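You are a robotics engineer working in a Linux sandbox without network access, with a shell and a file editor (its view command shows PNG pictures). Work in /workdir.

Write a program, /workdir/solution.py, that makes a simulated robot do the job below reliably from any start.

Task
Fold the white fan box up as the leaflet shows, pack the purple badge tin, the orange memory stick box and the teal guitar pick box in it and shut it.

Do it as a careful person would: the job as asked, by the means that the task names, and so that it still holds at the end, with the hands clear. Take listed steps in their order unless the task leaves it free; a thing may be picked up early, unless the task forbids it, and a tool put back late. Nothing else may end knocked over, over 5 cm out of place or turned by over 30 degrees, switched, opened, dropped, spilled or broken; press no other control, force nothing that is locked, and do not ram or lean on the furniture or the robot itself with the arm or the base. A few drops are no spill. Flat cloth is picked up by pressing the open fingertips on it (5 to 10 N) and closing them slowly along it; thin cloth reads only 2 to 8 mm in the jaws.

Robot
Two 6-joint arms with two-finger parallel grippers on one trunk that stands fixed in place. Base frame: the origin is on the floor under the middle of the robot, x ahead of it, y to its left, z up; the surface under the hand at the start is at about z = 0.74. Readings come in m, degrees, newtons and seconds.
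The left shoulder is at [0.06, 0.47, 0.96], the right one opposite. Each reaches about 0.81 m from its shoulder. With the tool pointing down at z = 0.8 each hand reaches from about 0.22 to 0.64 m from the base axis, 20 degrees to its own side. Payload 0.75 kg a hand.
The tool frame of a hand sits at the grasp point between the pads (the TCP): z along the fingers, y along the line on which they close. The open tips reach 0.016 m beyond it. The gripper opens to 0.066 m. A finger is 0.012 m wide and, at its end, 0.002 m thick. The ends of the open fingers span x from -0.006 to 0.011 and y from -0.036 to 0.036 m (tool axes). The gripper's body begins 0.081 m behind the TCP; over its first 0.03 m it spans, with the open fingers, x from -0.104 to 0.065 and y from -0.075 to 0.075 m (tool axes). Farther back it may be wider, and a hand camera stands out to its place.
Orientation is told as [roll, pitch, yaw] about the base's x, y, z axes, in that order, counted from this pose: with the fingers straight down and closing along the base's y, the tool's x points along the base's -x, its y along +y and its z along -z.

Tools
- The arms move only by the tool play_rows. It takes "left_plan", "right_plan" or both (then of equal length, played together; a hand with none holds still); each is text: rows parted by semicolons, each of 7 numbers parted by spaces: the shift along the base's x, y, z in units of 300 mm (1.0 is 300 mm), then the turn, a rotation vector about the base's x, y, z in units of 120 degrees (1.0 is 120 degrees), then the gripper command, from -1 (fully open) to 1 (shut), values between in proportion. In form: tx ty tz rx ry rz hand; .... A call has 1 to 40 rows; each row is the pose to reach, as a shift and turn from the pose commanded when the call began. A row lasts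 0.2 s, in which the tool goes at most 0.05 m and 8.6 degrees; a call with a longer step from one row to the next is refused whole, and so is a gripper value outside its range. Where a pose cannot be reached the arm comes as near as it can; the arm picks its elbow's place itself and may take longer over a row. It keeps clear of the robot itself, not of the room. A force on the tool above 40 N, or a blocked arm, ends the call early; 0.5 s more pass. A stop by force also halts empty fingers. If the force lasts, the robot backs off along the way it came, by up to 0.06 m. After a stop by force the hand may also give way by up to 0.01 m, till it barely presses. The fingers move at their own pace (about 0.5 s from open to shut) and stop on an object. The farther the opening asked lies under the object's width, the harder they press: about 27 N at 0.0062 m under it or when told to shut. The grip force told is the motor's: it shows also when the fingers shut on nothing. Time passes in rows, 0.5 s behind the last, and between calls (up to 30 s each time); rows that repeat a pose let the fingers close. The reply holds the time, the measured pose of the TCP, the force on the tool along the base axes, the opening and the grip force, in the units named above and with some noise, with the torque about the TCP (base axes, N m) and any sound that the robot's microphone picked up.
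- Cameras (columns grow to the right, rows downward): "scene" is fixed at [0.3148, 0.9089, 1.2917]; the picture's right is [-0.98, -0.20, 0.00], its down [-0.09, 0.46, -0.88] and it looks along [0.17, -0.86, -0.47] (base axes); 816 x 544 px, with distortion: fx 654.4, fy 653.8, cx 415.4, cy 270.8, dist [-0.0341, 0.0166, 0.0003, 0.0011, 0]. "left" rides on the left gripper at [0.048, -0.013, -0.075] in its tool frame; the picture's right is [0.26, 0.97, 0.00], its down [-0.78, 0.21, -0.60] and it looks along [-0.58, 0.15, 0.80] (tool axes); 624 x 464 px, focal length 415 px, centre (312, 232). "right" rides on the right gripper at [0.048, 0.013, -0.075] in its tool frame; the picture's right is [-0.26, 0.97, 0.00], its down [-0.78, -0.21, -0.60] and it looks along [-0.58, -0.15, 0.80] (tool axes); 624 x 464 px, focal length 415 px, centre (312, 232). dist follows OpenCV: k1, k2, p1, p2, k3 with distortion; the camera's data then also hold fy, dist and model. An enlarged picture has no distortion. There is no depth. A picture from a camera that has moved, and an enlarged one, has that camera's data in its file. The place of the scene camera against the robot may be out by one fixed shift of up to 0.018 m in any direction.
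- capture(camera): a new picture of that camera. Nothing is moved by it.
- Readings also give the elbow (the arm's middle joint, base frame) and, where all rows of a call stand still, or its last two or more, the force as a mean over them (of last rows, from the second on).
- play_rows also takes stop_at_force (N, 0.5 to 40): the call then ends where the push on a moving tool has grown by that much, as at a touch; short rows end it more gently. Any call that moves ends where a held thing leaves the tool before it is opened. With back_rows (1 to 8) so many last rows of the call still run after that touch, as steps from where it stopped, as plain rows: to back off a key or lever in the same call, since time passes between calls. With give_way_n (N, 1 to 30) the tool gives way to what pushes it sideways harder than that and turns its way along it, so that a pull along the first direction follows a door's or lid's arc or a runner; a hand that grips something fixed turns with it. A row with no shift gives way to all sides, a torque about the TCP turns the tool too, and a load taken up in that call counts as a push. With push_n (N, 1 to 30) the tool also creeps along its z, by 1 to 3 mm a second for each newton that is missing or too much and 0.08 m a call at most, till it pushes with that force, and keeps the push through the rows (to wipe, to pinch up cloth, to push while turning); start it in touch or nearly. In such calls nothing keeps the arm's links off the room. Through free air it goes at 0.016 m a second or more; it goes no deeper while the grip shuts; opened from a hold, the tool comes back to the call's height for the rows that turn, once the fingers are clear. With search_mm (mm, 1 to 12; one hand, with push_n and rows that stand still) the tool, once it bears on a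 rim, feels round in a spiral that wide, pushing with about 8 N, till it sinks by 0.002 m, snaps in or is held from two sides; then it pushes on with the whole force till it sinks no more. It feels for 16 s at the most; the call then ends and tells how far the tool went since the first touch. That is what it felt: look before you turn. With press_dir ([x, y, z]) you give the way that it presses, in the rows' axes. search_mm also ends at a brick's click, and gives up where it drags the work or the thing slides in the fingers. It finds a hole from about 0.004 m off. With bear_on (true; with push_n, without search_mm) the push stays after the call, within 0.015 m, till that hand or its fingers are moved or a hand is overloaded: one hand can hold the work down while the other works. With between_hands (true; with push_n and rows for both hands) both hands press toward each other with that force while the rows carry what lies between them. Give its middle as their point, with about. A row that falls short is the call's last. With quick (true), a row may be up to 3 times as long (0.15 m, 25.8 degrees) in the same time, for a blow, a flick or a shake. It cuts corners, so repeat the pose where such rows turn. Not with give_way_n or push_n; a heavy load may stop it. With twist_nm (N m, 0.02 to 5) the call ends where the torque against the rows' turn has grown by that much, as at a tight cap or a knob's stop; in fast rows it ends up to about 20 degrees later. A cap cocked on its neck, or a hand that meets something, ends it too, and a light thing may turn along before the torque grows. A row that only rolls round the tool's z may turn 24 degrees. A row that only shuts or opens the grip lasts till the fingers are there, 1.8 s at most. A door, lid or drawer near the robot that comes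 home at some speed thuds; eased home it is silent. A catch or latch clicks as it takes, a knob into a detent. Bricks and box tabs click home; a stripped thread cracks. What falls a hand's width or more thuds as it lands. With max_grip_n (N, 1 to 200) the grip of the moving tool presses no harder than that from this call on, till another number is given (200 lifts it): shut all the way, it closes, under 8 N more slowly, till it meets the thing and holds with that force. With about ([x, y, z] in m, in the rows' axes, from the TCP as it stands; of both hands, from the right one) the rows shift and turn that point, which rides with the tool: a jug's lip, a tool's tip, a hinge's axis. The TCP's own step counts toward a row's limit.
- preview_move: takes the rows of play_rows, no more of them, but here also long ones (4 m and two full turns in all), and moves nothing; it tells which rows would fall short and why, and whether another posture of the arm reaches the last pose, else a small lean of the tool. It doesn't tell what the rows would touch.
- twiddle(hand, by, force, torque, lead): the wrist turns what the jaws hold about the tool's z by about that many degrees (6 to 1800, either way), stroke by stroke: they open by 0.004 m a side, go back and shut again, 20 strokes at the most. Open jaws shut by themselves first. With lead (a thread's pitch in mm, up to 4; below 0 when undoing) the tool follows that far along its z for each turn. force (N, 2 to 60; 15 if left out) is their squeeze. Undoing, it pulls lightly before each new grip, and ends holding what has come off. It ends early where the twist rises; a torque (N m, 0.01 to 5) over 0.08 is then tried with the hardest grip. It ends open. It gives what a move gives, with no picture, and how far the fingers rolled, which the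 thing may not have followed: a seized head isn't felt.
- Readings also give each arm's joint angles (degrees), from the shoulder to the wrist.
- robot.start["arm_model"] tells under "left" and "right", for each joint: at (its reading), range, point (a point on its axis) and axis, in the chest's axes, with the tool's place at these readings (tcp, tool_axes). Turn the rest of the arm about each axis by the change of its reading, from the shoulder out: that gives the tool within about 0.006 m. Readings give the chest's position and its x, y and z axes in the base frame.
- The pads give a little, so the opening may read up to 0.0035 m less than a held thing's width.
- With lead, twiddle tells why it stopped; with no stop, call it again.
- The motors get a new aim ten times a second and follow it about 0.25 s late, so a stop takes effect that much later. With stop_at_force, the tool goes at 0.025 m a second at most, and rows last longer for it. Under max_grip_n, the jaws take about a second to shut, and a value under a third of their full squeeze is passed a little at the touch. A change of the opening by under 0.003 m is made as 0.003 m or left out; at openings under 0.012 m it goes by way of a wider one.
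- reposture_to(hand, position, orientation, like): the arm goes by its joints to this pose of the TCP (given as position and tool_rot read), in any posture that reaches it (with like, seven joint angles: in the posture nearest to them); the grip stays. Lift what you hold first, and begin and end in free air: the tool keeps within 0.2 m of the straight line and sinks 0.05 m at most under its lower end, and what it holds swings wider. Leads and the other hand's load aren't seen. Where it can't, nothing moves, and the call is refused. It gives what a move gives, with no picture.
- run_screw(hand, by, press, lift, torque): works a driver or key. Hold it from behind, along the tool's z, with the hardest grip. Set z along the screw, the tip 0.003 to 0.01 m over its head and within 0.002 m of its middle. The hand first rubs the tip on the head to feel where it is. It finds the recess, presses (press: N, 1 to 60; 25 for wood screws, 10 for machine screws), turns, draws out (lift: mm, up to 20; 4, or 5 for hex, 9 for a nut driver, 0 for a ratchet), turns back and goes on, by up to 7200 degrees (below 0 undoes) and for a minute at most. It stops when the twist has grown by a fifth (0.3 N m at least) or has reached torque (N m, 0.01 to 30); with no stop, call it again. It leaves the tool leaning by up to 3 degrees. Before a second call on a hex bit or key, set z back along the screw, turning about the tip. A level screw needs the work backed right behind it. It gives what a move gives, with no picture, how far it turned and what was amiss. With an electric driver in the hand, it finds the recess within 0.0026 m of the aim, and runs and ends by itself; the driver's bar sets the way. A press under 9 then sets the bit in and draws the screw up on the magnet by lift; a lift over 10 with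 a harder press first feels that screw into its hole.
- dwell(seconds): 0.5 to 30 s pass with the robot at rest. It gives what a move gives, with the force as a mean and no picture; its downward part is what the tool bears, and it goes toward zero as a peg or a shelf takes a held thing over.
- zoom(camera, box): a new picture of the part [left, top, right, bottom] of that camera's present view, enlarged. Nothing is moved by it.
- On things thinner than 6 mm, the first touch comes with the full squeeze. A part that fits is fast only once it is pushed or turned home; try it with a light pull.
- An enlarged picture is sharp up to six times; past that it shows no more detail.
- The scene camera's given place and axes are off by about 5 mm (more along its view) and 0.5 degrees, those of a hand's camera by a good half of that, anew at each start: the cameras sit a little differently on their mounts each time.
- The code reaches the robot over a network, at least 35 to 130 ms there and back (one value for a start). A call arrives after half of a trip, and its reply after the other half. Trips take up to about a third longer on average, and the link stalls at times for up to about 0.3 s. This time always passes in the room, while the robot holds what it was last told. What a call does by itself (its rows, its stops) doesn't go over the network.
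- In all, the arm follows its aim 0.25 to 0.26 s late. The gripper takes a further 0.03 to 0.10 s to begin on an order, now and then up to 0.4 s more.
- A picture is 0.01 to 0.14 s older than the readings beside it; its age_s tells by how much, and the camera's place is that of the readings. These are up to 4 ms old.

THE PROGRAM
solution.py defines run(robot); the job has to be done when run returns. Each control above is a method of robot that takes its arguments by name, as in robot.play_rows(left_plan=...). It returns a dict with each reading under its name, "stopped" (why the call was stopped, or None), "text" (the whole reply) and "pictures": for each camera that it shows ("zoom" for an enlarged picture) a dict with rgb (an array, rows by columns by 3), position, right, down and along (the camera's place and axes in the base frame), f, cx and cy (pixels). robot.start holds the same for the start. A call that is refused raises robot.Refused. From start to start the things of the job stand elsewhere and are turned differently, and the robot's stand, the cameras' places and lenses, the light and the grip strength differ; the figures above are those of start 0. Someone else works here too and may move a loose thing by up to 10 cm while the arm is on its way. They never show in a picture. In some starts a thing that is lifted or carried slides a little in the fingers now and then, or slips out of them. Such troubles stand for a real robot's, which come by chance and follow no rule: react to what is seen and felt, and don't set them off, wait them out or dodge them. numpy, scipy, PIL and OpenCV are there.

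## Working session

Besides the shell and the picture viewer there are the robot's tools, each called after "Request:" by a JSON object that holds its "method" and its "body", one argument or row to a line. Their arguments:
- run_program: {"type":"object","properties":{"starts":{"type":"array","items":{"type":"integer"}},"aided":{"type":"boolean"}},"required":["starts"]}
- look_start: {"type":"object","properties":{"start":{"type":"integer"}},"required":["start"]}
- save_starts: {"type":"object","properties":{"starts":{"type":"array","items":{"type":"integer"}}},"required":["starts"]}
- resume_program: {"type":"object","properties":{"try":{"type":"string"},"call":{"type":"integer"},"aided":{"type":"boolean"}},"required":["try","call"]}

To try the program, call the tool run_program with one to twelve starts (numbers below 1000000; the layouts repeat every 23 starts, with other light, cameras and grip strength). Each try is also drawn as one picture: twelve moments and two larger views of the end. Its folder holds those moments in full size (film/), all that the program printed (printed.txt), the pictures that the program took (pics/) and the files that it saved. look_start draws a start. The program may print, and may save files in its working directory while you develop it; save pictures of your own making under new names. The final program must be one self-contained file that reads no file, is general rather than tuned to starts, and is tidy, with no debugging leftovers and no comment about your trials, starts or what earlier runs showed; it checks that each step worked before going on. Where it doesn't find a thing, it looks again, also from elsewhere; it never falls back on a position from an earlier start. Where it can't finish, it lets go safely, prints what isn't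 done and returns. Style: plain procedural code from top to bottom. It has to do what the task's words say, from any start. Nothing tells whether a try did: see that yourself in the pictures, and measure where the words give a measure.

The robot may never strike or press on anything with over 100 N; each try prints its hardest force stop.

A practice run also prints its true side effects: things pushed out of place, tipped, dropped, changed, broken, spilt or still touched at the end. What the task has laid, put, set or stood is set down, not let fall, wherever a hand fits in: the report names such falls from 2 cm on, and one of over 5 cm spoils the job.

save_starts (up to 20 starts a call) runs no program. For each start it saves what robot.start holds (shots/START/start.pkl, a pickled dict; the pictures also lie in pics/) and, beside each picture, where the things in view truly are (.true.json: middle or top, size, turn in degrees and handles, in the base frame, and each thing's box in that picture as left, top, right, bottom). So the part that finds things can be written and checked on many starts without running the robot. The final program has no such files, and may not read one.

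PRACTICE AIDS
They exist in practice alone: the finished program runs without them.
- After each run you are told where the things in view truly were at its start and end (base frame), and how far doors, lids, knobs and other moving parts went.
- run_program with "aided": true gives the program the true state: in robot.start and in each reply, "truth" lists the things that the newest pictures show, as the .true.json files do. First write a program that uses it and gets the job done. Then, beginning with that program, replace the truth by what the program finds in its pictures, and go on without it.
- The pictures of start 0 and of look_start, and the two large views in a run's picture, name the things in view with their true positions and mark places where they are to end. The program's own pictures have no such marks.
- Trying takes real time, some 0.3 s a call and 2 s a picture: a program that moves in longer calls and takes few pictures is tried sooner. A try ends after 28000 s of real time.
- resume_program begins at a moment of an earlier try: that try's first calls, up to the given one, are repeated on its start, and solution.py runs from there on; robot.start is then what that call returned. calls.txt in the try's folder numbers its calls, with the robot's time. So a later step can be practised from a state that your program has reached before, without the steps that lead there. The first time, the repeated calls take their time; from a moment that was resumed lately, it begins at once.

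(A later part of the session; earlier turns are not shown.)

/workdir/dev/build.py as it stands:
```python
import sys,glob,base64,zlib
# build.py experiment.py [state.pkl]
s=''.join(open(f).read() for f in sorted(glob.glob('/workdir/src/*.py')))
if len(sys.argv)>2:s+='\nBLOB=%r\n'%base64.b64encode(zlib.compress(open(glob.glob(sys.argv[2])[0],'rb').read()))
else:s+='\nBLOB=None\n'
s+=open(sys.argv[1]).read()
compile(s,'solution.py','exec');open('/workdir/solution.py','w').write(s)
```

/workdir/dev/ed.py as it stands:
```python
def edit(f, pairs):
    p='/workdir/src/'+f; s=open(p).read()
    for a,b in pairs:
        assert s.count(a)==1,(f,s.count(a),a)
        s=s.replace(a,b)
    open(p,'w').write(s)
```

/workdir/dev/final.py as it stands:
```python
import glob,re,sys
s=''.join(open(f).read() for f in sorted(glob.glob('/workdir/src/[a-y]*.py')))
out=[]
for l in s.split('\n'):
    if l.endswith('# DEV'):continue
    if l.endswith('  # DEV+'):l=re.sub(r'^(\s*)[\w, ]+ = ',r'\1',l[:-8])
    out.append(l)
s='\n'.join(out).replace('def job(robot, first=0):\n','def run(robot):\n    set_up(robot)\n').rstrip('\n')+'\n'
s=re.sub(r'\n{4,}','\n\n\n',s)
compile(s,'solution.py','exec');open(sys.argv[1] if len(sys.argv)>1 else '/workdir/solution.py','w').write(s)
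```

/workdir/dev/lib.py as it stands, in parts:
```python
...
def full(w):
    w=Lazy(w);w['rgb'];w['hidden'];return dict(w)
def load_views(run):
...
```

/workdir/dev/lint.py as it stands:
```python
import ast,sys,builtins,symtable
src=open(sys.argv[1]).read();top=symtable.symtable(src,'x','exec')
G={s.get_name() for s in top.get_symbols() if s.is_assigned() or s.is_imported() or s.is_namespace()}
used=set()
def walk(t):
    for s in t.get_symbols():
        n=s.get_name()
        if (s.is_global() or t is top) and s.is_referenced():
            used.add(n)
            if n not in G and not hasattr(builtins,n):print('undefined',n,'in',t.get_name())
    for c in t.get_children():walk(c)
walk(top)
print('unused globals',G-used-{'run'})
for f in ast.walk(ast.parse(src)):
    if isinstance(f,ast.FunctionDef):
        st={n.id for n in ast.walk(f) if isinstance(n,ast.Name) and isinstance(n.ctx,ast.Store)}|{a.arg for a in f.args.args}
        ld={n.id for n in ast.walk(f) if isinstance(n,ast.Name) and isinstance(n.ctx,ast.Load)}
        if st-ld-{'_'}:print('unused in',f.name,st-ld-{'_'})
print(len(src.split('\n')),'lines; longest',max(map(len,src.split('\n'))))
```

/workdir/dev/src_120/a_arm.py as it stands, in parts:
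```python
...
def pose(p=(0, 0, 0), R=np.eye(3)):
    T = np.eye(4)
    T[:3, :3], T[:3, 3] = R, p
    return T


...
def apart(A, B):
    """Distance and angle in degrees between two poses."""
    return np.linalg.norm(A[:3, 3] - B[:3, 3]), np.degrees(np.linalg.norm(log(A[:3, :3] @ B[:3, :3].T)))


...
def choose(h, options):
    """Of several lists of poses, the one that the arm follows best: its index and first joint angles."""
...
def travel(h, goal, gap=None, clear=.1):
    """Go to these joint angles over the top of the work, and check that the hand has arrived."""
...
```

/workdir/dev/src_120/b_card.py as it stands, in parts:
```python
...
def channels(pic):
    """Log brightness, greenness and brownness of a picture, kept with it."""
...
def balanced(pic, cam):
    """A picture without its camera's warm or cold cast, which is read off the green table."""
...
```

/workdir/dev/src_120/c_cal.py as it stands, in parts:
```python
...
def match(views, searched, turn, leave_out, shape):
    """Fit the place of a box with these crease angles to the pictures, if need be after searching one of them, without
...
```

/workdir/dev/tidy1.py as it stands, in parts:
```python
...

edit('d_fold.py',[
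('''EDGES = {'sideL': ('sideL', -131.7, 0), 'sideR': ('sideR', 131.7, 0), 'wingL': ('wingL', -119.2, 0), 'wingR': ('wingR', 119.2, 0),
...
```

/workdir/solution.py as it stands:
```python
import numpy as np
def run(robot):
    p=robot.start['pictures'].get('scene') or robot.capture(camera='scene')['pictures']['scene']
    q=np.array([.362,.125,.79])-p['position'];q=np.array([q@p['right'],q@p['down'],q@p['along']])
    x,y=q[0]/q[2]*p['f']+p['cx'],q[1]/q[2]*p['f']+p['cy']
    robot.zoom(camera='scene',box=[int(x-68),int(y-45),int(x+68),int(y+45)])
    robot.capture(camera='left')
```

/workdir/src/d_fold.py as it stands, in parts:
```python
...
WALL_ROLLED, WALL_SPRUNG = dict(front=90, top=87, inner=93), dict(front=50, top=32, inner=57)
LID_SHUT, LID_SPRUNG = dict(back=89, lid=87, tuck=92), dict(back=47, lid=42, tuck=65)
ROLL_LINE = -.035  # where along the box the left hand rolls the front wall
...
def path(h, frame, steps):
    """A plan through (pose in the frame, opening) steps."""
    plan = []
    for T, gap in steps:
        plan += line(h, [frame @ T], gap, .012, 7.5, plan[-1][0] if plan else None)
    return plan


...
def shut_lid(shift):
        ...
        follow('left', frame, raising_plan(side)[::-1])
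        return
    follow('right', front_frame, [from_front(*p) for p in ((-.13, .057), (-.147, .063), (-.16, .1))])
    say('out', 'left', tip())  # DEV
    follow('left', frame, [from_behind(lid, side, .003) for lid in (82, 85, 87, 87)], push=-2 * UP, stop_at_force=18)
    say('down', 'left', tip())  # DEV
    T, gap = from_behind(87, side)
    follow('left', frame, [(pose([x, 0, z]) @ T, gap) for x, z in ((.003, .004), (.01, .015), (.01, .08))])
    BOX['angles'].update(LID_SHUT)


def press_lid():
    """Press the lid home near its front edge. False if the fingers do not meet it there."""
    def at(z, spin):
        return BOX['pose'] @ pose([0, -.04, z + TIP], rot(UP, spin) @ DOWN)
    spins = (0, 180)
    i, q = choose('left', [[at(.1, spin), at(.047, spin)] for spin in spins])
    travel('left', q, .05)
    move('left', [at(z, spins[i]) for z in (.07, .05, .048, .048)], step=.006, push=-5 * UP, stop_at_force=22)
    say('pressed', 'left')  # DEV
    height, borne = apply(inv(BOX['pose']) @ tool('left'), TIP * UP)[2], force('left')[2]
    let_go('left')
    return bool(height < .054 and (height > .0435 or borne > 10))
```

View /workdir/dev/cmp75.png

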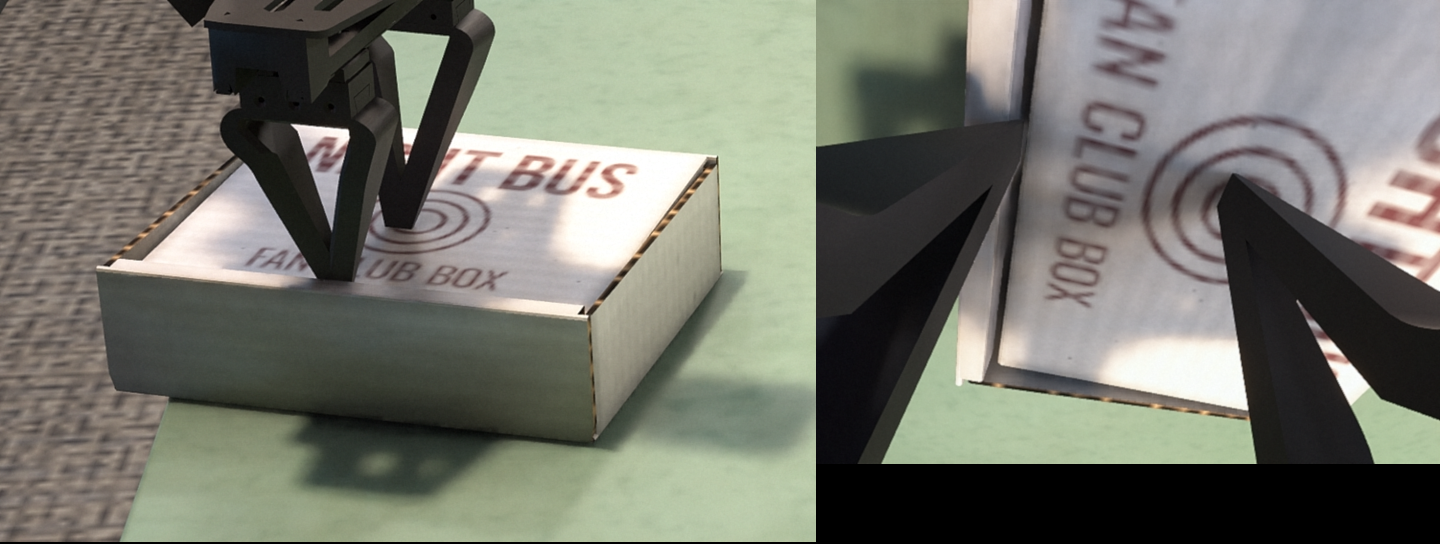

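```bash
cd /workdir; python3 - <<'E'
import sys; sys.path.insert(0,'/workdir/dev')
from ed import edit
edit('d_fold.py', [('''    """Press the lid home near its front edge. False if the fingers do not meet it there."""
    def at(z, spin):
        return BOX['pose'] @ pose([0, -.04, z + TIP], rot(UP, spin) @ DOWN)
    spins = (0, 180)
    i, q = choose('left', [[at(.1, spin), at(.047, spin)] for spin in spins])
    travel('left', q, .05)
''','''    """Press the lid level with one fingertip. The other lands on the front wall as a stop, aslant so that it cannot
    slip in beside the tuck. False if the fingers meet nothing there."""
    def at(z, spin):
        return BOX['pose'] @ pose([0, -.047, z], rot(UP, spin) @ DOWN) @ pose([-.0025, 0, -TIP])
    spins = (55, -55, 125, -125)
    i, q = choose('left', [[at(.1, spin), at(.047, spin)] for spin in spins])
    travel('left', q, OPEN)
'''),
("""    say('pressed', 'left')  # DEV""","""    say('pressed %d rm%.0f' % (spins[i], STATE['room']), 'left')  # DEV""")])
E
cat > dev/m2.py <<'E'
def main(robot):
    STATE['tail']=9
    job(robot,8)
E
grep -H "SAVED t8" runs/119_start504/log.txt runs/116_start54/log.txt runs/116_start59/log.txt runs/119_start521/log.txt; python3 dev/build.py dev/m2.py runs/119_start504/t8.pkl
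```

```text
runs/119_start504/log.txt:SAVED t8 call 725
runs/116_start54/log.txt:SAVED t8 call 672
runs/116_start59/log.txt:SAVED t8 call 635
runs/119_start521/log.txt:SAVED t8 call 707
```

Request:
{"method": "resume_program", "body": {
  "try": "119_start504",
  "call": 725,
  "aided": true
}}

```text
start 504: the program ran to its end; ended at 1472 s after 49 calls; force stops 5, the hardest at 54 N; side effects: none; picture: runs/125_start504/film.png
truly, at the start (base frame, m): white fan box middle [0.343, 0.154, 0.741], turned -34.0 degrees; purple badge tin middle [0.622, -0.128, 0.758], turned 74.0 degrees; white fan box inside top [0.344, 0.155, 0.743], turned -34.0 degrees; orange memory stick box middle [0.562, -0.074, 0.757], turned 55.0 degrees; teal guitar pick box middle [0.486, -0.051, 0.757], turned 71.0 degrees; white fan box back wall middle [0.394, 0.23, 0.741], turned to -0.0 degrees (shut 90.0, open 0.0); white fan box right back ear middle [0.484, 0.17, 0.741], turned to 0.0 degrees (shut 90.0, open 0.0); white fan box right side middle [0.434, 0.094, 0.741], turned to 0.0 degrees (shut 90.0, open 0.0); white fan box lid middle [0.442, 0.303, 0.741], turned to -0.0 degrees (shut 90.0, open 0.0); white fan box right lid wing middle [0.526, 0.25, 0.741], turned to 0.0 degrees (shut 90.0, open 0.0); white fan box left back ear middle [0.303, 0.29, 0.741], turned to 0.0 degrees (shut 90.0, open 0.0); white fan box front wall middle [0.292, 0.078, 0.741], turned to -0.0 degrees (shut 90.0, open 0.0); white fan box left side middle [0.252, 0.214, 0.741], turned to 0.0 degrees (shut 90.0, open 0.0); white fan box right front ear middle [0.382, 0.015, 0.741], turned to -0.0 degrees (shut 90.0, open 0.0); white fan box wall top middle [0.278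, 0.056, 0.741], turned to -0.0 degrees (shut 90.0, open 0.0); white fan box left lid wing middle [0.361, 0.36, 0.741], turned to 0.0 degrees (shut 90.0, open 0.0)
truly, at the end (base frame, m): white fan box middle [0.374, 0.172, 0.741], turned -20.0 degrees; white fan box inside top [0.374, 0.174, 0.743], turned -20.0 degrees; white fan box left lid wing middle [0.299, 0.204, 0.768], turned to 94.2 degrees (shut 90.0, open 0.0); white fan box left side middle [0.292, 0.201, 0.764], turned to 89.7 degrees (shut 90.0, open 0.0); white fan box back wall middle [0.398, 0.238, 0.764], turned to 87.3 degrees (shut 90.0, open 0.0); white fan box lid middle [0.376, 0.179, 0.785], turned to 93.8 degrees (shut 90.0, open 0.0); white fan box wall top middle [0.352, 0.11, 0.787], turned to 82.8 degrees (shut 90.0, open 0.0); white fan box lid flap middle [0.354, 0.118, 0.766], turned to 85.8 degrees (shut 90.0, open 0.0); white fan box inner wall middle [0.353, 0.114, 0.765], turned to 96.2 degrees (shut 90.0, open 0.0); white fan box front wall middle [0.351, 0.107, 0.764], turned to 89.4 degrees (shut 90.0, open 0.0); white fan box right lid wing middle [0.452, 0.149, 0.768], turned to 93.9 degrees (shut 90.0, open 0.0); white fan box right side middle [0.455, 0.143, 0.764], turned to 89.7 degrees (shut 90.0, open 0.0)
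truly, parts that move: white fan box back wall turns from 90 (shut) to 0 (open) degrees: -0 at the start, -1 to 90.6 on the way, 87.3 at the end; white fan box right back ear turns from 90 (shut) to 0 (open) degrees: 0 at the start, -31.9 to 155.5 on the way, 89.4 at the end; white fan box right side turns from 90 (shut) to 0 (open) degrees: 0 at the start, 0 to 150.3 on the way, 89.7 at the end; white fan box lid turns from 90 (shut) to 0 (open) degrees: -0 at the start, -0.3 to 94.1 on the way, 93.8 at the end; white fan box right lid wing turns from 90 (shut) to 0 (open) degrees: 0 at the start, 0 to 168.2 on the way, 93.9 at the end; white fan box left back ear turns from 90 (shut) to 0 (open) degrees: 0 at the start, -33.5 to 153.8 on the way, 89.4 at the end; white fan box front wall turns from 90 (shut) to 0 (open) degrees: -0 at the start, -0.2 to 91.2 on the way, 89.4 at the end; white fan box left side turns from 90 (shut) to 0 (open) degrees: 0 at the start, 0 to 150.8 on the way, 89.7 at the end
-8.4 t1400 B=90 Lid=74 tk=121 @[-2 -10] | tip [-20 17 61] err [2 2 2] F [-3 3 8] gap 62/1N
out t1402 B=90 Lid=75 tk=97 @[-2 -10] | tip [-20 16 61] err [2 2 2] F [-0 2 5] gap 62/0N
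down t1404 B=90 Lid=91 tk=90 @[-4 -11] | tip [-23 14 48] err [-1 2 -3] F [-2 0 3] gap 62/1N
  mt 0.70/1 0.63/11 0.26/17 0.55/10 0.09/41  lk 47 first 47 last -33 B=89 Lid=90 tk=90 |pe 5 11 0.4 TRUE beL=89(84) T=83(88) I=96(93) beR=89(84)
pressed -55 rm25 t1442 Lid=94 tk=86 @[-5 -11] | tip [-2 -47 45] err [-4 2 -3] F [-3 1 14] gap 66/0N
  mt 0.65/9 0.69/9 0.25/19 0.65/9 0.06/46  lk 5 first 3 last -33 B=89 Lid=75 tk=105 |pe 4 2 0.7 TRUE Lid=94(75) beL=89(84) T=83(88) tk=86(105) I=96(93) beR=89(84)
== shut t1446 box 374 172 -20 sL=90 feL=90 beL=89 beR=89 F=89 T=83 I=96 B=87 Lid=94 wL=94 tk=86
SAVED t9 call 768
The box is folded, packed and shut.
```

```bash
cd /workdir; ls -t dev/*.py | head -40; grep -l "views.pkl" dev/*.py; grep -l "pressed.*@" runs/*/log.txt | tr '\n' ' '
```

```text
dev/m2.py
dev/final_121.py
dev/t.py
dev/wb2.py
dev/wb.py
dev/fix5.py
dev/fix4.py
dev/fix3.py
dev/fix2.py
dev/fix1.py
dev/ed.py
dev/eq.py
dev/tidy1.py
dev/sum.py
dev/t1.py
dev/ledge.py
dev/t5.py
dev/top.py
dev/t4.py
dev/t3.py
dev/lib.py
dev/t2.py
dev/bs.py
dev/rect.py
dev/ov.py
dev/lint.py
dev/final.py
dev/cmdfit.py
dev/m1.py
dev/b_card_083.py
dev/dry.py
dev/e21.py
dev/e20.py
dev/e19.py
dev/e18.py
dev/e17.py
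dev/e16.py
dev/e13.py
dev/e15.py
dev/e14.py
dev/bs.py
dev/lib.py
dev/ov.py
dev/rect.py
dev/t1.py
dev/t2.py
dev/t3.py
dev/t4.py
dev/wb.py
runs/090_start7/log.txt runs/090_start8/log.txt runs/090_start9/log.txt runs/091_start10/log.txt runs/091_start2/log.txt runs/091_start3/log.txt runs/091_start5/log.txt runs/091_start6/log.txt runs/092_start11/log.txt runs/092_start12/log.txt runs/092_start13/log.txt runs/092_start16/log.txt runs/092_start17/log.txt runs/095_start15/log.txt runs/095_start18/log.txt runs/096_start14/log.txt runs/103_start31/log.txt runs/107_start31/log.txt runs/108_start31/log.txt runs/114_start42/log.txt runs/115_start45/log.txt runs/125_start504/log.txt 
```

```bash
cd /workdir; cat dev/lib.py; cat dev/wb2.py; grep -H -B1 -A1 "^pressed\| pressed" runs/09[0-6]*/log.txt runs/10[378]*/log.txt runs/11[45]*/log.txt | grep -o "^runs/[0-9]*_start[0-9]*\||pe [-0-9. ]*" | tr '\n' ' ' | sed 's/runs/\nruns/g' | grep pe; sed -n 48,75p src/c_cal.py
```

```text
import glob,sys,json,os
exec(''.join(open(f).read() for f in sorted(glob.glob('/workdir/src/*.py'))))
class Lazy(dict):
    def __missing__(s,k):
        if k=='rgb':s[k]=cv2.imread(s['file'])[...,::-1].copy()
        elif k=='hidden':s[k]=cv2.imdecode(s['hid'],0).astype('f4')
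        else:raise KeyError(k)
        return s[k]
def full(w):
    w=Lazy(w);w['rgb'];w['hidden'];return dict(w)
def load_views(run):
    p=glob.glob('/workdir/runs/%s_*/views.pkl'%run)[0] if '/' not in run else run
    v,a,s,b=pickle.load(open(p,'rb'))
    for h in HANDS:ARM[h].update(a[h])
    SEEN.update(s);BOX.update(b);out=[]
    files=sorted((f for f in glob.glob(os.path.dirname(p)+'/pics/*.png') if not os.path.basename(f).startswith('000_')),key=lambda f:int(os.path.basename(f).split('_')[0]))
    files=files[len(files)-len(v):]
    for k,(w,*rest) in enumerate(v):
        w=Lazy(w)
        if 'call' in w:
            w['hid']=w.pop('hidden')
            w['file']=files[k]
        else:w['hidden']=w['hidden'].astype('f4')
        out.append((w,*rest))
    return out
exec(open('/workdir/dev/lib.py').read())
def warmth(rgb):
    light,green,brown=channels({'rgb':rgb})
    table=(green>.08)&(green<.2)&(light>4.5)
    if table.mean()<.01:return np.nan,table.mean()
    return np.median(brown[table&(light>=np.median(light[table]))]),table.mean()
rd=lambda f:cv2.imread(f)[...,::-1]
for d in sorted(glob.glob('/workdir/runs/116_*')):
    s=d[-2:]
    for cam,n in(('scene','zoom'),('left','left'),('right','right')):
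        fs=sorted(glob.glob(d+'/pics/*_%s.png'%n));w=np.array([warmth(rd(f))[0] for f in fs[::3]])
        f0=glob.glob(d+'/pics/000_%s.png'%cam)
        s+=' | %s %s pics %s'%(cam[0],'%.2f(%.2f)'%warmth(rd(f0[0])) if f0 else '-',np.nanpercentile(w,[5,50,95]))
    print(s)
for d in sorted(glob.glob('/workdir/shots/*')):
    print(d[-2:],*['%.2f(%.2f)'%warmth(rd(d+'/pics/000_%s.png'%c)) for c in('scene','left','right')],end=' ; ')
runs/090_start7 |pe 3 4 1.1  
runs/090_start7 |pe 4 4 1.2  
runs/090_start8 |pe 6 10 0.8  
runs/090_start8 |pe 6 11 0.8  
runs/090_start9 |pe 4 -3 -0.2  
runs/091_start10 |pe -7 -4 0.5  
runs/091_start10 |pe -9 -4 -0.0  
runs/091_start2 |pe -2 -5 -0.3  
runs/091_start2 |pe -3 -4 -0.2  
runs/091_start3 |pe -5 -9 -0.8  
runs/091_start3 |pe -6 -10 -0.8  
runs/091_start5 |pe 2 -1 -0.5  
runs/091_start5 |pe 2 -1 -0.5  
runs/091_start6 |pe 8 7 0.0  
runs/091_start6 |pe 9 7 0.2  
runs/092_start11 |pe -1 -5 -0.5  
runs/092_start11 |pe -3 -6 -0.5  
runs/092_start12 |pe 5 -0 0.4  
runs/092_start12 |pe 7 -0 0.6  
runs/092_start13 |pe 2 -3 -1.2  
runs/092_start13 |pe 3 -1 -1.2  
runs/092_start16 |pe 7 -2 -0.4  
runs/092_start16 |pe 8 -1 -0.5  
runs/092_start17 |pe 5 5 0.4  
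runs/092_start17 |pe 7 5 0.4  
runs/095_start15 |pe -5 -5 -1.0  
runs/095_start15 |pe -5 -3 -0.8  
runs/095_start18 |pe 5 -5 -0.5  
runs/095_start18 |pe 5 -5 -0.2  
runs/096_start14 |pe 5 0 0.0  
runs/096_start14 |pe 4 3 -0.1  
runs/103_start31 |pe -5 1 -0.9  
runs/107_start31 |pe -5 -0 -1.6  
runs/107_start31 |pe -5 1 -1.6  
runs/108_start31 |pe -5 -0 -1.0  
runs/108_start31 |pe -4 -0 -1.1  
runs/114_start42 |pe -5 -3 0.0  
runs/114_start42 |pe -5 -1 -0.9  
runs/115_start45 |pe 5 0 -0.1  
runs/115_start45 |pe 5 0 -0.0  
def park(h):
    rest = pose([.3, .35, 1.05] if h == 'left' else [.33, -.35, 1.17], rot([0, 1, 0], -15) @ DOWN)
    travel(h, postures(h, rest)[0], OPEN)


def viewing_posture(h, target, distance, tilt, towards, spin):
    """Joint angles with which the hand's camera looks at a point from this far, tilted towards a heading."""
    R = rot([-sin(towards), cos(towards), 0], -tilt) @ rot(UP, spin) @ DOWN
    ray = unit([-.45, .1 if h == 'left' else -.1, .9])
    T = pose(target - R @ (np.array([.048, 0, -.075]) + ray * distance), R)
    if T[2, 3] < TABLE + .09 or (R @ ray)[2] > -.6:
        return None
    return next((q for q in postures(h, T) if q[4] > 0 and abs(q[3]) < 80 and joint_room(h, q) > 5
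                 and off_bar(h, q) > .03 and off_ledge(np.vstack(arm_bodies(h, q, OPEN))) > 0), None)


def overview(h, target, distance=.27, aside=0):
    """A picture from above a point, taken with the hand's wrist turned as little as possible, or by aside."""
    towards = heading(target - shoulder(h))
    for tilt in (0, 15, 30, 45):
        options = [viewing_posture(h, target, distance, tilt, towards, spin) for spin in range(0, 360, 15)]
        options = [q for q in options if q is not None]
        if options:
            travel(h, min(options, key=lambda q: np.abs(q - ARM[h]['q'] - [0, 0, 0, 0, 0, aside]).sum()), OPEN)
            return look(h)
    raise Stuck('the %s camera gets no view' % h)
```

```bash
cd /workdir; cut -c1-170 runs/125_start504/log.txt | head -22; for r in 090_start8 091_start3 091_start6 092_start17; do echo $r; grep -o "|pe [-0-9. ]*" runs/$r/log.txt | tail -7 | tr '\n' ' '; grep -h "pressed" runs/$r/log.txt; done
```

```text
r0.84/2 steady rm13 z46.9 sh[-2 -1] t1345 @[-3 -2] | tip [-28 -68 44] err [2 0 -0] F [-0 -8 16] gap 9/2N
r1.00/2 lifted rm22 gap 33 t1355 Lid=14 tk=54 @[-3 1] | tip [42 84 182] err [-1 4 0] F [-10 6 4] gap 2/33N
  mt 0.75/5 sv 0.76 [117.] B=27 |pe 2 3 -0.2 TRUE T=83(88) I=96(93) Lid=0(4)
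  lk 205 first -54 last 205 B=24 Lid=8 |pe 2 3 -0.2 TRUE T=83(88) I=96(93) Lid=0(8)
SAVED sL call 741
lid rm18 side 1 t1380 B=91 Lid=44 @[-2 -3] | tip [-21 37 81] err [1 8 -1] F [6 4 -4] gap 62/0N
off t1384 B=91 Lid=40 @[-3 -11] | tip [-30 -81 30] err [-0 -4 -6] F [-1 -12 3] gap 0/26N
lid -2.0 t1385 B=91 Lid=59 @[-3 -11] | tip [-23 24 71] err [-0 2 -2] F [-2 1 4] gap 62/0N
at tuck t1387 B=90 Lid=60 @[-3 -10] | tip [-31 -79 98] err [-1 -3 -4] F [-1 -10 2] gap 0/26N
turned t1390 B=88 Lid=64 tk=122 @[-3 -10] | tip [-30 -51 79] err [0 -0 -3] F [-1 -13 2] gap 0/26N
sq t1394 B=91 Lid=74 tk=122 @[-3 -11] | tip [-22 17 61] err [1 3 3] F [-3 7 6] gap 62/0N
in t1400 B=90 Lid=74 tk=121 @[-2 -10] | tip [-29 -60 54] err [1 -1 -1] F [-0 1 0] gap 0/26N
-8.4 t1400 B=90 Lid=74 tk=121 @[-2 -10] | tip [-20 17 61] err [2 2 2] F [-3 3 8] gap 62/1N
out t1402 B=90 Lid=75 tk=97 @[-2 -10] | tip [-20 16 61] err [2 2 2] F [-0 2 5] gap 62/0N
down t1404 B=90 Lid=91 tk=90 @[-4 -11] | tip [-23 14 48] err [-1 2 -3] F [-2 0 3] gap 62/1N
  mt 0.70/1 0.63/11 0.26/17 0.55/10 0.09/41  lk 47 first 47 last -33 B=89 Lid=90 tk=90 |pe 5 11 0.4 TRUE beL=89(84) T=83(88) I=96(93) beR=89(84)
pressed -55 rm25 t1442 Lid=94 tk=86 @[-5 -11] | tip [-2 -47 45] err [-4 2 -3] F [-3 1 14] gap 66/0N
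  mt 0.65/9 0.69/9 0.25/19 0.65/9 0.06/46  lk 5 first 3 last -33 B=89 Lid=75 tk=105 |pe 4 2 0.7 TRUE Lid=94(75) beL=89(84) T=83(88) tk=86(105) I=96(93) beR=89(84)
== shut t1446 box 374 172 -20 sL=90 feL=90 beL=89 beR=89 F=89 T=83 I=96 B=87 Lid=94 wL=94 tk=86
SAVED t9 call 768
The box is folded, packed and shut.
SAVED state call 774
090_start8
|pe 1 11 0.9  |pe 2 11 1.1  |pe 2 11 1.1  |pe 6 10 0.8  |pe 6 10 0.8  |pe 6 11 0.8  |pe 6 11 0.8  pressed t1196 @[-4 -11] | tip [-3 -40 49] err [-3 -0 1] F [-6 3 21] gap 49/0N
091_start3
|pe -3 -10 -0.8  |pe -5 -11 -0.6  |pe -5 -11 -0.6  |pe -5 -9 -0.8  |pe -5 -9 -0.8  |pe -6 -10 -0.8  |pe -6 -10 -0.8  pressed t1134 @[5 8] | tip [-2 -39 49] err [-2 1 1] F [-5 4 18] gap 49/0N
091_start6
|pe 8 7 -0.4  |pe 7 7 0.3  |pe 7 7 0.3  |pe 8 7 0.0  |pe 8 7 0.0  |pe 9 7 0.2  |pe 9 7 0.2  pressed t1155 @[-7 -8] | tip [-3 -38 48] err [-3 2 0] F [-4 2 18] gap 49/0N
092_start17
|pe 6 3 0.6  |pe 5 3 0.8  |pe 5 3 0.8  |pe 5 5 0.4  |pe 5 5 0.4  |pe 7 5 0.4  |pe 7 5 0.4  pressed t1152 @[-4 -6] | tip [-1 -39 49] err [-1 1 1] F [-5 4 19] gap 50/0N
```

```bash
cd /workdir; cat > dev/lidfit.py <<'E'
exec(open('/workdir/dev/lib.py').read())
from multiprocessing import Pool
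SH={'old':[dict(back=89,lid=87,tuck=92)],'level':[dict(back=87,lid=92.5,tuck=87)],'both':[dict(back=87,lid=92.5,tuck=87),dict(back=87,lid=88,tuck=91)]}
def one(d):
    V=load_views(d+'/views.pkl')
    out=[]
    for k in (-4,):
        (a,ang,P,tr),(b,*_)=V[k],V[k+1]
        if a['camera']!='left' or b['camera']!='scene':return d+' odd'
        SEEN.update(a['seen'])
        views=[dict(balanced(full(a),'left'),slack=2,trim=np.eye(4)),dict(balanced(full(b),'scene'),slack=5,trim=np.eye(4))]
        for v in views:v.pop('channels',None);channels(v)
        for name,shapes in SH.items():
            s=name
            for dv in (0,-.008,.008):
                BOX['pose']=P@pose([0,dv,0]);BOX['angles']=dict(ang)
                ms=[max((match(views,None,0,['back'],sh) for sh in shapes),key=lambda m:m[0])]
                if ms[0][0]<.72 or apart(ms[0][1]['pose'],BOX['pose'])[0]>.006:
                    ms+=[match(views,i,45,['back'],sh) for i in (0,1) for sh in shapes]
                m=max(ms,key=lambda m:m[0]);e=(inv(P)@m[1]['pose'])[:2,3]*1000
                s+=' %.2f/%.0f'%(m[0],e[1])
            out.append(s)
    return d[-12:]+' '+' | '.join(out)
if __name__=='__main__':
    ds=sorted(glob.glob('/workdir/runs/116_*')+glob.glob('/workdir/runs/119_*')+glob.glob('/workdir/runs/125_*'))
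    ds=[d for d in ds if 'start61' not in d]
    with Pool(os.cpu_count(),maxtasksperchild=1) as p:
        for r in p.imap(one,ds):print(r,flush=True)
E
nproc; OMP_NUM_THREADS=1 timeout 560 python3 dev/lidfit.py
```

```text
2
/116_start54 old 0.74/-10 0.73/-10 0.74/-10 | level 0.74/1 0.78/-10 0.78/-10 | both 0.74/1 0.78/-10 0.78/-10
/116_start55 old 0.66/-7 0.65/-7 0.65/-7 | level 0.70/-8 0.70/-8 0.70/-8 | both 0.70/-8 0.70/-8 0.70/-8
/116_start56 old 0.69/-4 0.69/-4 0.70/-4 | level 0.64/-5 0.65/-5 0.65/-5 | both 0.70/-4 0.71/-4 0.68/-4
/116_start57 old 0.73/-8 0.74/-8 0.73/-8 | level 0.73/-8 0.74/-8 0.74/-8 | both 0.73/-8 0.74/-8 0.74/-8
/116_start58 old 0.67/-5 0.66/-5 0.67/-5 | level 0.65/-6 0.63/-5 0.65/7 | both 0.65/-6 0.65/-5 0.65/-5
/116_start59 old 0.73/-9 0.73/-9 0.73/-9 | level 0.76/2 0.74/-10 0.75/-10 | both 0.76/2 0.74/-10 0.75/-10
/116_start60 old 0.72/-12 0.71/-12 0.72/-12 | level 0.73/-3 0.73/-13 0.73/-13 | both 0.73/-3 0.73/-13 0.73/-13
/116_start62 old 0.75/-11 0.75/-11 0.75/-10 | level 0.73/-11 0.74/-11 0.74/-11 | both 0.76/-11 0.74/-11 0.78/-11
/116_start63 old 0.73/-6 0.74/-6 0.74/-6 | level 0.83/-7 0.75/-7 0.77/5 | both 0.83/-7 0.75/-7 0.77/5
/116_start64 old 0.82/-3 0.82/-3 0.83/-3 | level 0.83/-3 0.83/-4 0.73/8 | both 0.83/-3 0.85/-3 0.74/8
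/116_start67 old 0.74/-9 0.73/-9 0.73/-9 | level 0.74/-9 0.73/-9 0.74/-9 | both 0.74/-9 0.73/-9 0.74/-9
119_start504 old 0.70/1 0.70/-10 0.68/-10 | level 0.72/1 0.72/-10 0.73/-10 | both 0.72/1 0.72/-10 0.73/-10
119_start518 old 0.76/-5 0.76/-5 0.76/-5 | level 0.79/-5 0.78/-6 0.79/-6 | both 0.79/-5 0.78/-6 0.79/-6
119_start520 old 0.69/-7 0.68/-8 0.64/4 | level 0.71/-8 0.70/-8 0.70/-8 | both 0.71/-8 0.70/-8 0.70/-8
119_start521 old 0.72/-8 0.72/-8 0.73/-8 | level 0.75/-8 0.73/-9 0.73/4 | both 0.75/-8 0.73/-9 0.73/4
119_start524 old 0.74/-4 0.80/-4 0.78/8 | level 0.76/-4 0.76/-5 0.72/7 | both 0.76/-4 0.83/-4 0.80/8
119_start525 old 0.61/10 0.62/-3 0.61/-3 | level 0.66/-4 0.66/-4 0.64/-4 | both 0.66/-4 0.66/-4 0.64/-4
119_start528 old 0.61/-1 0.64/-1 0.62/-1 | level 0.69/-2 0.68/-2 0.67/-2 | both 0.69/-2 0.68/-2 0.67/-2
119_start530 old 0.82/-7 0.82/-7 0.79/6 | level 0.84/-7 0.84/-7 0.79/6 | both 0.85/-6 0.85/-7 0.79/6
119_start532 old 0.78/-4 0.77/-5 0.77/-5 | level 0.81/-4 0.82/-4 0.82/-4 | both 0.81/-4 0.82/-4 0.82/-4
125_start504 old 0.69/0 0.68/-11 0.69/1 | level 0.70/-0 0.70/-11 0.70/0 | both 0.70/-0 0.70/-11 0.70/0
```

```bash
cd /workdir; python3 - <<'E'
import sys; sys.path.insert(0,'/workdir/dev')
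from ed import edit
edit('d_fold.py', [("LID_SHUT, LID_SPRUNG = dict(back=89, lid=87, tuck=92)","LID_SHUT, LID_SPRUNG = dict(back=87, lid=92, tuck=88)"),
("""    BOX['angles'].update(LID_SHUT)
""","""    BOX['angles'].update(LID_SHUT)
    BOX['pose'] = BOX['pose'] @ pose([0, -.008, 0])  # the push on its back wall slides the box forwards
""")])
E
python3 dev/build.py dev/m2.py runs/119_start504/t8.pkl
```

```text
(no output)
```

Request:
{"method": "resume_program", "body": {
  "try": "119_start504",
  "call": 725,
  "aided": true
}}

```text
start 504: the program ran to its end; ended at 1462 s after 53 calls; force stops 0; side effects: none; picture: runs/126_start504/film.png
truly, at the start (base frame, m): white fan box middle [0.343, 0.154, 0.741], turned -34.0 degrees; purple badge tin middle [0.622, -0.128, 0.758], turned 74.0 degrees; white fan box inside top [0.344, 0.155, 0.743], turned -34.0 degrees; orange memory stick box middle [0.562, -0.074, 0.757], turned 55.0 degrees; teal guitar pick box middle [0.486, -0.051, 0.757], turned 71.0 degrees; white fan box back wall middle [0.394, 0.23, 0.741], turned to -0.0 degrees (shut 90.0, open 0.0); white fan box right back ear middle [0.484, 0.17, 0.741], turned to 0.0 degrees (shut 90.0, open 0.0); white fan box right side middle [0.434, 0.094, 0.741], turned to 0.0 degrees (shut 90.0, open 0.0); white fan box lid middle [0.442, 0.303, 0.741], turned to -0.0 degrees (shut 90.0, open 0.0); white fan box right lid wing middle [0.526, 0.25, 0.741], turned to 0.0 degrees (shut 90.0, open 0.0); white fan box left back ear middle [0.303, 0.29, 0.741], turned to 0.0 degrees (shut 90.0, open 0.0); white fan box front wall middle [0.292, 0.078, 0.741], turned to -0.0 degrees (shut 90.0, open 0.0); white fan box left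 side middle [0.252, 0.214, 0.741], turned to 0.0 degrees (shut 90.0, open 0.0); white fan box right front ear middle [0.382, 0.015, 0.741], turned to -0.0 degrees (shut 90.0, open 0.0); white fan box wall top middle [0.278, 0.056, 0.741], turned to -0.0 degrees (shut 90.0, open 0.0); white fan box left lid wing middle [0.361, 0.36, 0.741], turned to 0.0 degrees (shut 90.0, open 0.0)
truly, at the end (base frame, m): white fan box middle [0.375, 0.174, 0.741], turned -20.0 degrees; white fan box inside top [0.376, 0.176, 0.743], turned -20.0 degrees; white fan box left lid wing middle [0.301, 0.206, 0.77], turned to 94.2 degrees (shut 90.0, open 0.0); white fan box left side middle [0.293, 0.204, 0.764], turned to 89.1 degrees (shut 90.0, open 0.0); white fan box back wall middle [0.399, 0.241, 0.764], turned to 87.2 degrees (shut 90.0, open 0.0); white fan box lid middle [0.378, 0.181, 0.787], turned to 92.6 degrees (shut 90.0, open 0.0); white fan box wall top middle [0.353, 0.112, 0.787], turned to 82.8 degrees (shut 90.0, open 0.0); white fan box left front ear middle [0.298, 0.132, 0.764], turned to 89.6 degrees (shut 90.0, open 0.0); white fan box lid flap middle [0.356, 0.12, 0.769], turned to 86.9 degrees (shut 90.0, open 0.0); white fan box inner wall middle [0.354, 0.116, 0.765], turned to 96.3 degrees (shut 90.0, open 0.0); white fan box right lid wing middle [0.453, 0.151, 0.77], turned to 93.8 degrees (shut 90.0, open 0.0); white fan box front wall middle [0.352, 0.109, 0.764], turned to 89.4 degrees (shut 90.0, open 0.0); white fan box right side middle [0.457, 0.145, 0.764], turned to 89.1 degrees (shut 90.0, open 0.0)
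truly, parts that move: white fan box back wall turns from 90 (shut) to 0 (open) degrees: -0 at the start, -0 to 90.6 on the way, 87.2 at the end; white fan box right back ear turns from 90 (shut) to 0 (open) degrees: 0 at the start, 0 to 90.1 on the way, 89.3 at the end; white fan box right side turns from 90 (shut) to 0 (open) degrees: 0 at the start, 0 to 89.1 on the way, 89.1 at the end; white fan box lid turns from 90 (shut) to 0 (open) degrees: -0 at the start, -0 to 92.8 on the way, 92.6 at the end; white fan box right lid wing turns from 90 (shut) to 0 (open) degrees: 0 at the start, 0 to 93.9 on the way, 93.8 at the end; white fan box left back ear turns from 90 (shut) to 0 (open) degrees: 0 at the start, 0 to 90.1 on the way, 89.3 at the end; white fan box front wall turns from 90 (shut) to 0 (open) degrees: -0 at the start, -0 to 90.6 on the way, 89.4 at the end; white fan box left side turns from 90 (shut) to 0 (open) degrees: 0 at the start, 0 to 89.9 on the way, 89.1 at the end
out t1400 B=90 Lid=76 tk=97 @[-2 -10] | tip [-20 16 61] err [2 2 2] F [-3 2 5] gap 62/0N
down t1402 B=90 Lid=90 tk=90 @[-4 -10] | tip [-23 14 49] err [-0 2 -2] F [-2 2 2] gap 62/0N
  mt 0.59/2 0.69/2 0.13/21 0.70/2 0.07/27  lk 28 first 4 last -33 B=85 Lid=81 tk=99 |pe 4 -0 0.6 TRUE Lid=92(81) beL=89(84) T=83(88) tk=88(99) I=96(93) beR=89(85)
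ENDED stopped in row 11 (left hand): the force on the tool changed by as muc
pressed -55 rm25 t1433 Lid=93 tk=86 @[-3 -1] | tip [-2 -47 50] err [0 0 0] F [4 -2 4] gap 66/0N
  mt 0.61/1 0.64/0 0.09/20 0.62/1 0.07/26  lk 14 first 5 last -32 B=85 Lid=90 tk=90 |pe 3 1 0.5 TRUE Lid=93(90) beL=89(84) T=83(88) tk=87(90) I=96(93) beR=89(85)
== shut t1440 box 375 174 -20 sL=89 sR=89 beL=89 beR=89 F=89 T=83 I=96 B=87 Lid=93 wL=94 wR=94 tk=87
SAVED t9 call 772
The box is folded, packed and shut.
```

```bash
cd /workdir; python3 dev/final.py; python3 dev/lint.py solution.py; grep -n -i -E "DEV|print\(|open\(|pickle|truth|start [0-9]|run [0-9]|trial|earlier" solution.py; a=$(grep -n "^def place" solution.py | cut -d: -f1); sed -n "$((a-8)),$((a+165))p" solution.py
```

```text
unused globals set()
2095 lines; longest 120
2090:            print('Stopped: %s. Not done: %s.' % (str(why) or 'the box is not where it was seen', left_over))
2093:        print('The box is folded, packed and shut.')
# ---------------------------------------------------------------- looking

ON_TABLE = np.array([1, 1, .01, .002, .002, 6])
MOUNT_DOUBT = [.003] * 3 + [.005] * 3
TABLE_DEPTH = .67  # from the table's near edge to the foot of the ledge
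OVERHANG = .055  # how far the ledge's top juts out


def place(x, y, yaw):
    return pose([x, y, TABLE - .0005], rot(UP, yaw))


def find_ledge():
    """Find the table as a green strip in the scene camera's picture; the ledge runs along its far side."""
    pic = balanced(STATE['scene'], 'scene')
    grid = np.mgrid[-.1:1.2:.01, -.5:1:.01, TABLE:1].reshape(3, -1).T
    px = project(pic, camera_pose(pic), grid)[0].round().astype(int)
    seen = ((px >= 0) & (px < pic['rgb'].shape[1::-1])).all(1)
    grid, (column, row) = grid[seen], px[seen].T
    tint = np.column_stack([c[row, column] for c in channels(pic)[1:]])
    bare = colours(pic)['table'][row, column] & (np.linalg.norm(grid - [.5, .25, TABLE], axis=1) < .25)
    if not bare.any():
        raise Stuck('the table was not found')
    votes = (np.linalg.norm(tint - np.median(tint[bare], axis=0), axis=1) < .1) - .4
    rated = []
    for towards in range(-60, 61, 2):
        depth = grid @ [cos(towards), sin(towards), 0]
        for far in np.arange(.7, 1.1, .01):
            rated.append((votes[(depth < far) & (depth > far - TABLE_DEPTH)].sum(), towards, far))
    _, towards, far = max(rated)
    STATE['ledge'] = np.array([cos(towards), sin(towards), 0]), far - OVERHANG


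def off_ledge(points):
    """How far these points keep in front of the ledge."""
    normal, offset = STATE['ledge']
    return np.min(offset - points @ normal)


def station(x, y, yaw, hand=(0, 0)):
    """The box's pose at a working place. It is swung round the left shoulder if the hand, which gets as far as
    this u, v, would meet the ledge."""
    options = [turn_about(shoulder('left'), UP, -turn) @ place(x, y, yaw) for turn in range(25)]
    return next((T for T in options if off_ledge(apply(T, [*hand, 0])) > .025), options[-1])


def park(h):
    rest = pose([.3, .35, 1.05] if h == 'left' else [.33, -.35, 1.17], rot([0, 1, 0], -15) @ DOWN)
    travel(h, postures(h, rest)[0], OPEN)


def viewing_posture(h, target, distance, tilt, towards, spin):
    """Joint angles with which the hand's camera looks at a point from this far, tilted towards a heading."""
    R = rot([-sin(towards), cos(towards), 0], -tilt) @ rot(UP, spin) @ DOWN
    ray = unit([-.45, .1 if h == 'left' else -.1, .9])
    T = pose(target - R @ (np.array([.048, 0, -.075]) + ray * distance), R)
    if T[2, 3] < TABLE + .09 or (R @ ray)[2] > -.6:
        return None
    return next((q for q in postures(h, T) if q[4] > 0 and abs(q[3]) < 80 and joint_room(h, q) > 5
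                 and off_bar(h, q) > .03 and off_ledge(np.vstack(arm_bodies(h, q, OPEN))) > 0), None)


def overview(h, target, distance=.27, aside=0):
    """A picture from above a point, taken with the hand's wrist turned as little as possible, or by aside."""
    towards = heading(target - shoulder(h))
    for tilt in (0, 15, 30, 45):
        options = [viewing_posture(h, target, distance, tilt, towards, spin) for spin in range(0, 360, 15)]
        options = [q for q in options if q is not None]
        if options:
            travel(h, min(options, key=lambda q: np.abs(q - ARM[h]['q'] - [0, 0, 0, 0, 0, aside]).sum()), OPEN)
            return look(h)
    raise Stuck('the %s camera gets no view' % h)


def find_blank():
    """Search the table for the flat blank: with the scene camera, and failing that with the left hand's."""
    for spot in (None, (.42, .2), (.42, .4), (.42, 0)):
        BOX.update(pose=place(*(spot or (.42, .2)), 0), angles=dict.fromkeys(PANELS, 0.0))
        view = look_from_afar(BOX['pose'][:3, 3], .55) if spot is None else overview('left', BOX['pose'][:3, 3], .42)
        view['slack'] = 12
        search(view, .27, 180)
        share, expected = fit([view], {'box': ON_TABLE * .01}, (20, 14, 10, 6, 4, 2, 1.5))
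        if share > .6 and expected > 120:
            return
    raise Stuck('the flat box was not found')


def calibration_postures(h, area, count):
    """Very different postures in which the hand's camera sees this stretch of the blank."""
    rng = np.random.default_rng(1)
    options = [viewing_posture(h, apply(BOX['pose'], [rng.uniform(-.06, .06), rng.uniform(*area), 0]),
                               rng.uniform(.22, .36), rng.uniform(0, 45), rng.uniform(0, 360), rng.uniform(0, 360))
               for _ in range(600)]
    options = [q for q in options if q is not None]
    if len(options) < count:
        raise Stuck('the %s camera gets no view' % h)
    chosen = [min(options, key=lambda q: np.abs(q - ARM[h]['q']).sum())]
    weights = [2, 1, 1, 1.5, 1.5, .7]
    while len(chosen) < count:
        chosen.append(max(options, key=lambda q: min(np.linalg.norm((q - c) * weights) for c in chosen)))
    return chosen


def calibrate(h, area, count=8):
    """Look at the card from several postures and work out the arm's joint offsets and its camera's place.
    The first joint's offset does not show in this way."""
    chosen, believed, views = calibration_postures(h, area, count), BOX['pose'], []
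    while chosen:
        with suppress(Stuck):
            travel(h, chosen.pop(int(np.argmin([np.abs(q - ARM[h]['q']).max() for q in chosen]))), OPEN, .08)
            views.append(look(h))
    doubt = np.array([.01, .8, .8, 2.5, 1.5, 2])
    rng = np.random.default_rng(0)
    for attempt in range(12):
        offset = rng.normal(size=6) * doubt * (attempt > 0)
        ARM[h].update(q=ARM[h]['q'] - ARM[h]['offset'] + offset, offset=offset)
        SEEN[h], BOX['pose'] = np.zeros(6), believed
        fit([dict(view) for view in views], {'box': ON_TABLE * .02, h + ' joints': 1.5 * doubt},
            (70, 60, 50, 40, 30, 22, 16, 12, 8))
        share, _ = fit([dict(view) for view in views], {'box': ON_TABLE * .005, h + ' joints': doubt, h: MOUNT_DOUBT},
                       (8, 5, 3, 2, 1.5, 1, 1))
        if share > .62 - .01 * attempt:
            return
    BOX['pose'] = believed
    raise Moved


def calibrate_right():
    """Calibrate the right arm on the lid, then set both arms' first joints so that they see it in the same place."""
    seen = {'left': BOX['pose']}
    calibrate('right', (.1, .24), 7)
    seen['right'], BOX['pose'] = BOX['pose'], seen['left']
    lid = corners((-.06, .06), (.07, .2), (0,))

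    def turned(h, degrees):
        return turn_about(apply(ARM[h]['chest'], ARM[h]['point'][0]), UP, degrees)

    def misfit(x):
        left, right = (apply(turned(h, a) @ seen[h], lid) for h, a in zip(HANDS, x))
        return np.r_[(left - right)[:, :2].ravel() / .004, x / 1.5]
    x = least_squares(misfit, [0, 0]).x
    if np.abs(misfit(x)).max() > 2.7:
        raise Moved
    for h, a in zip(HANDS, x):
        change = np.r_[a * ARM[h]['axis'][0][2], np.zeros(5)]
        ARM[h].update(offset=ARM[h]['offset'] + change, q=ARM[h]['q'] + change)
    C = camera_pose(STATE['scene'])
    mount = inv(C) @ turned('left', x[0]) @ C @ shifted(SEEN['scene'])
    SEEN['scene'], BOX['pose'] = np.r_[mount[:3, 3], log(mount[:3, :3])], turned('left', x[0]) @ BOX['pose']


def calibrate_scene():
    """Work out how the scene camera sits, from the blank whose place is known."""
    known = BOX['pose']
    view = look_from_afar(apply(known, [0, .05, 0]), .32)
    search(view, .07, 5)
    SEEN['scene'] = np.r_[camera_pose(view)[:3, :3].T @ (known[:3, 3] - BOX['pose'][:3, 3]), 0, 0, 0]
    BOX['pose'] = known
    fit([view], {'scene': [.03] * 3 + [.01] * 3}, (20, 14, 10, 6, 4, 2, 1.5, 1))


def match(views, searched, turn, leave_out, shape):
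    """Fit the place of a box with these crease angles to the pictures, if need be after searching one of them, without
    changing the model. Returns the share of the edges found, the fitted model and the trimmed pictures."""
    before, views = dict(BOX), [dict(view) for view in views]
    BOX['angles'] = {**BOX['angles'], **shape}
    if searched is not None:
        search(views[searched], .14, turn)
    fit(views, {'box': ON_TABLE * .008}, (14, 10, 6), leave_out)
    share, expected = fit(views, {'box': ON_TABLE * .004, **bent_creases(leave_out)}, (5, 4, 2.5, 1.5), leave_out)
    after = dict(BOX)
    BOX.update(before)
    return share * min(expected / 60, 1), after, views
```

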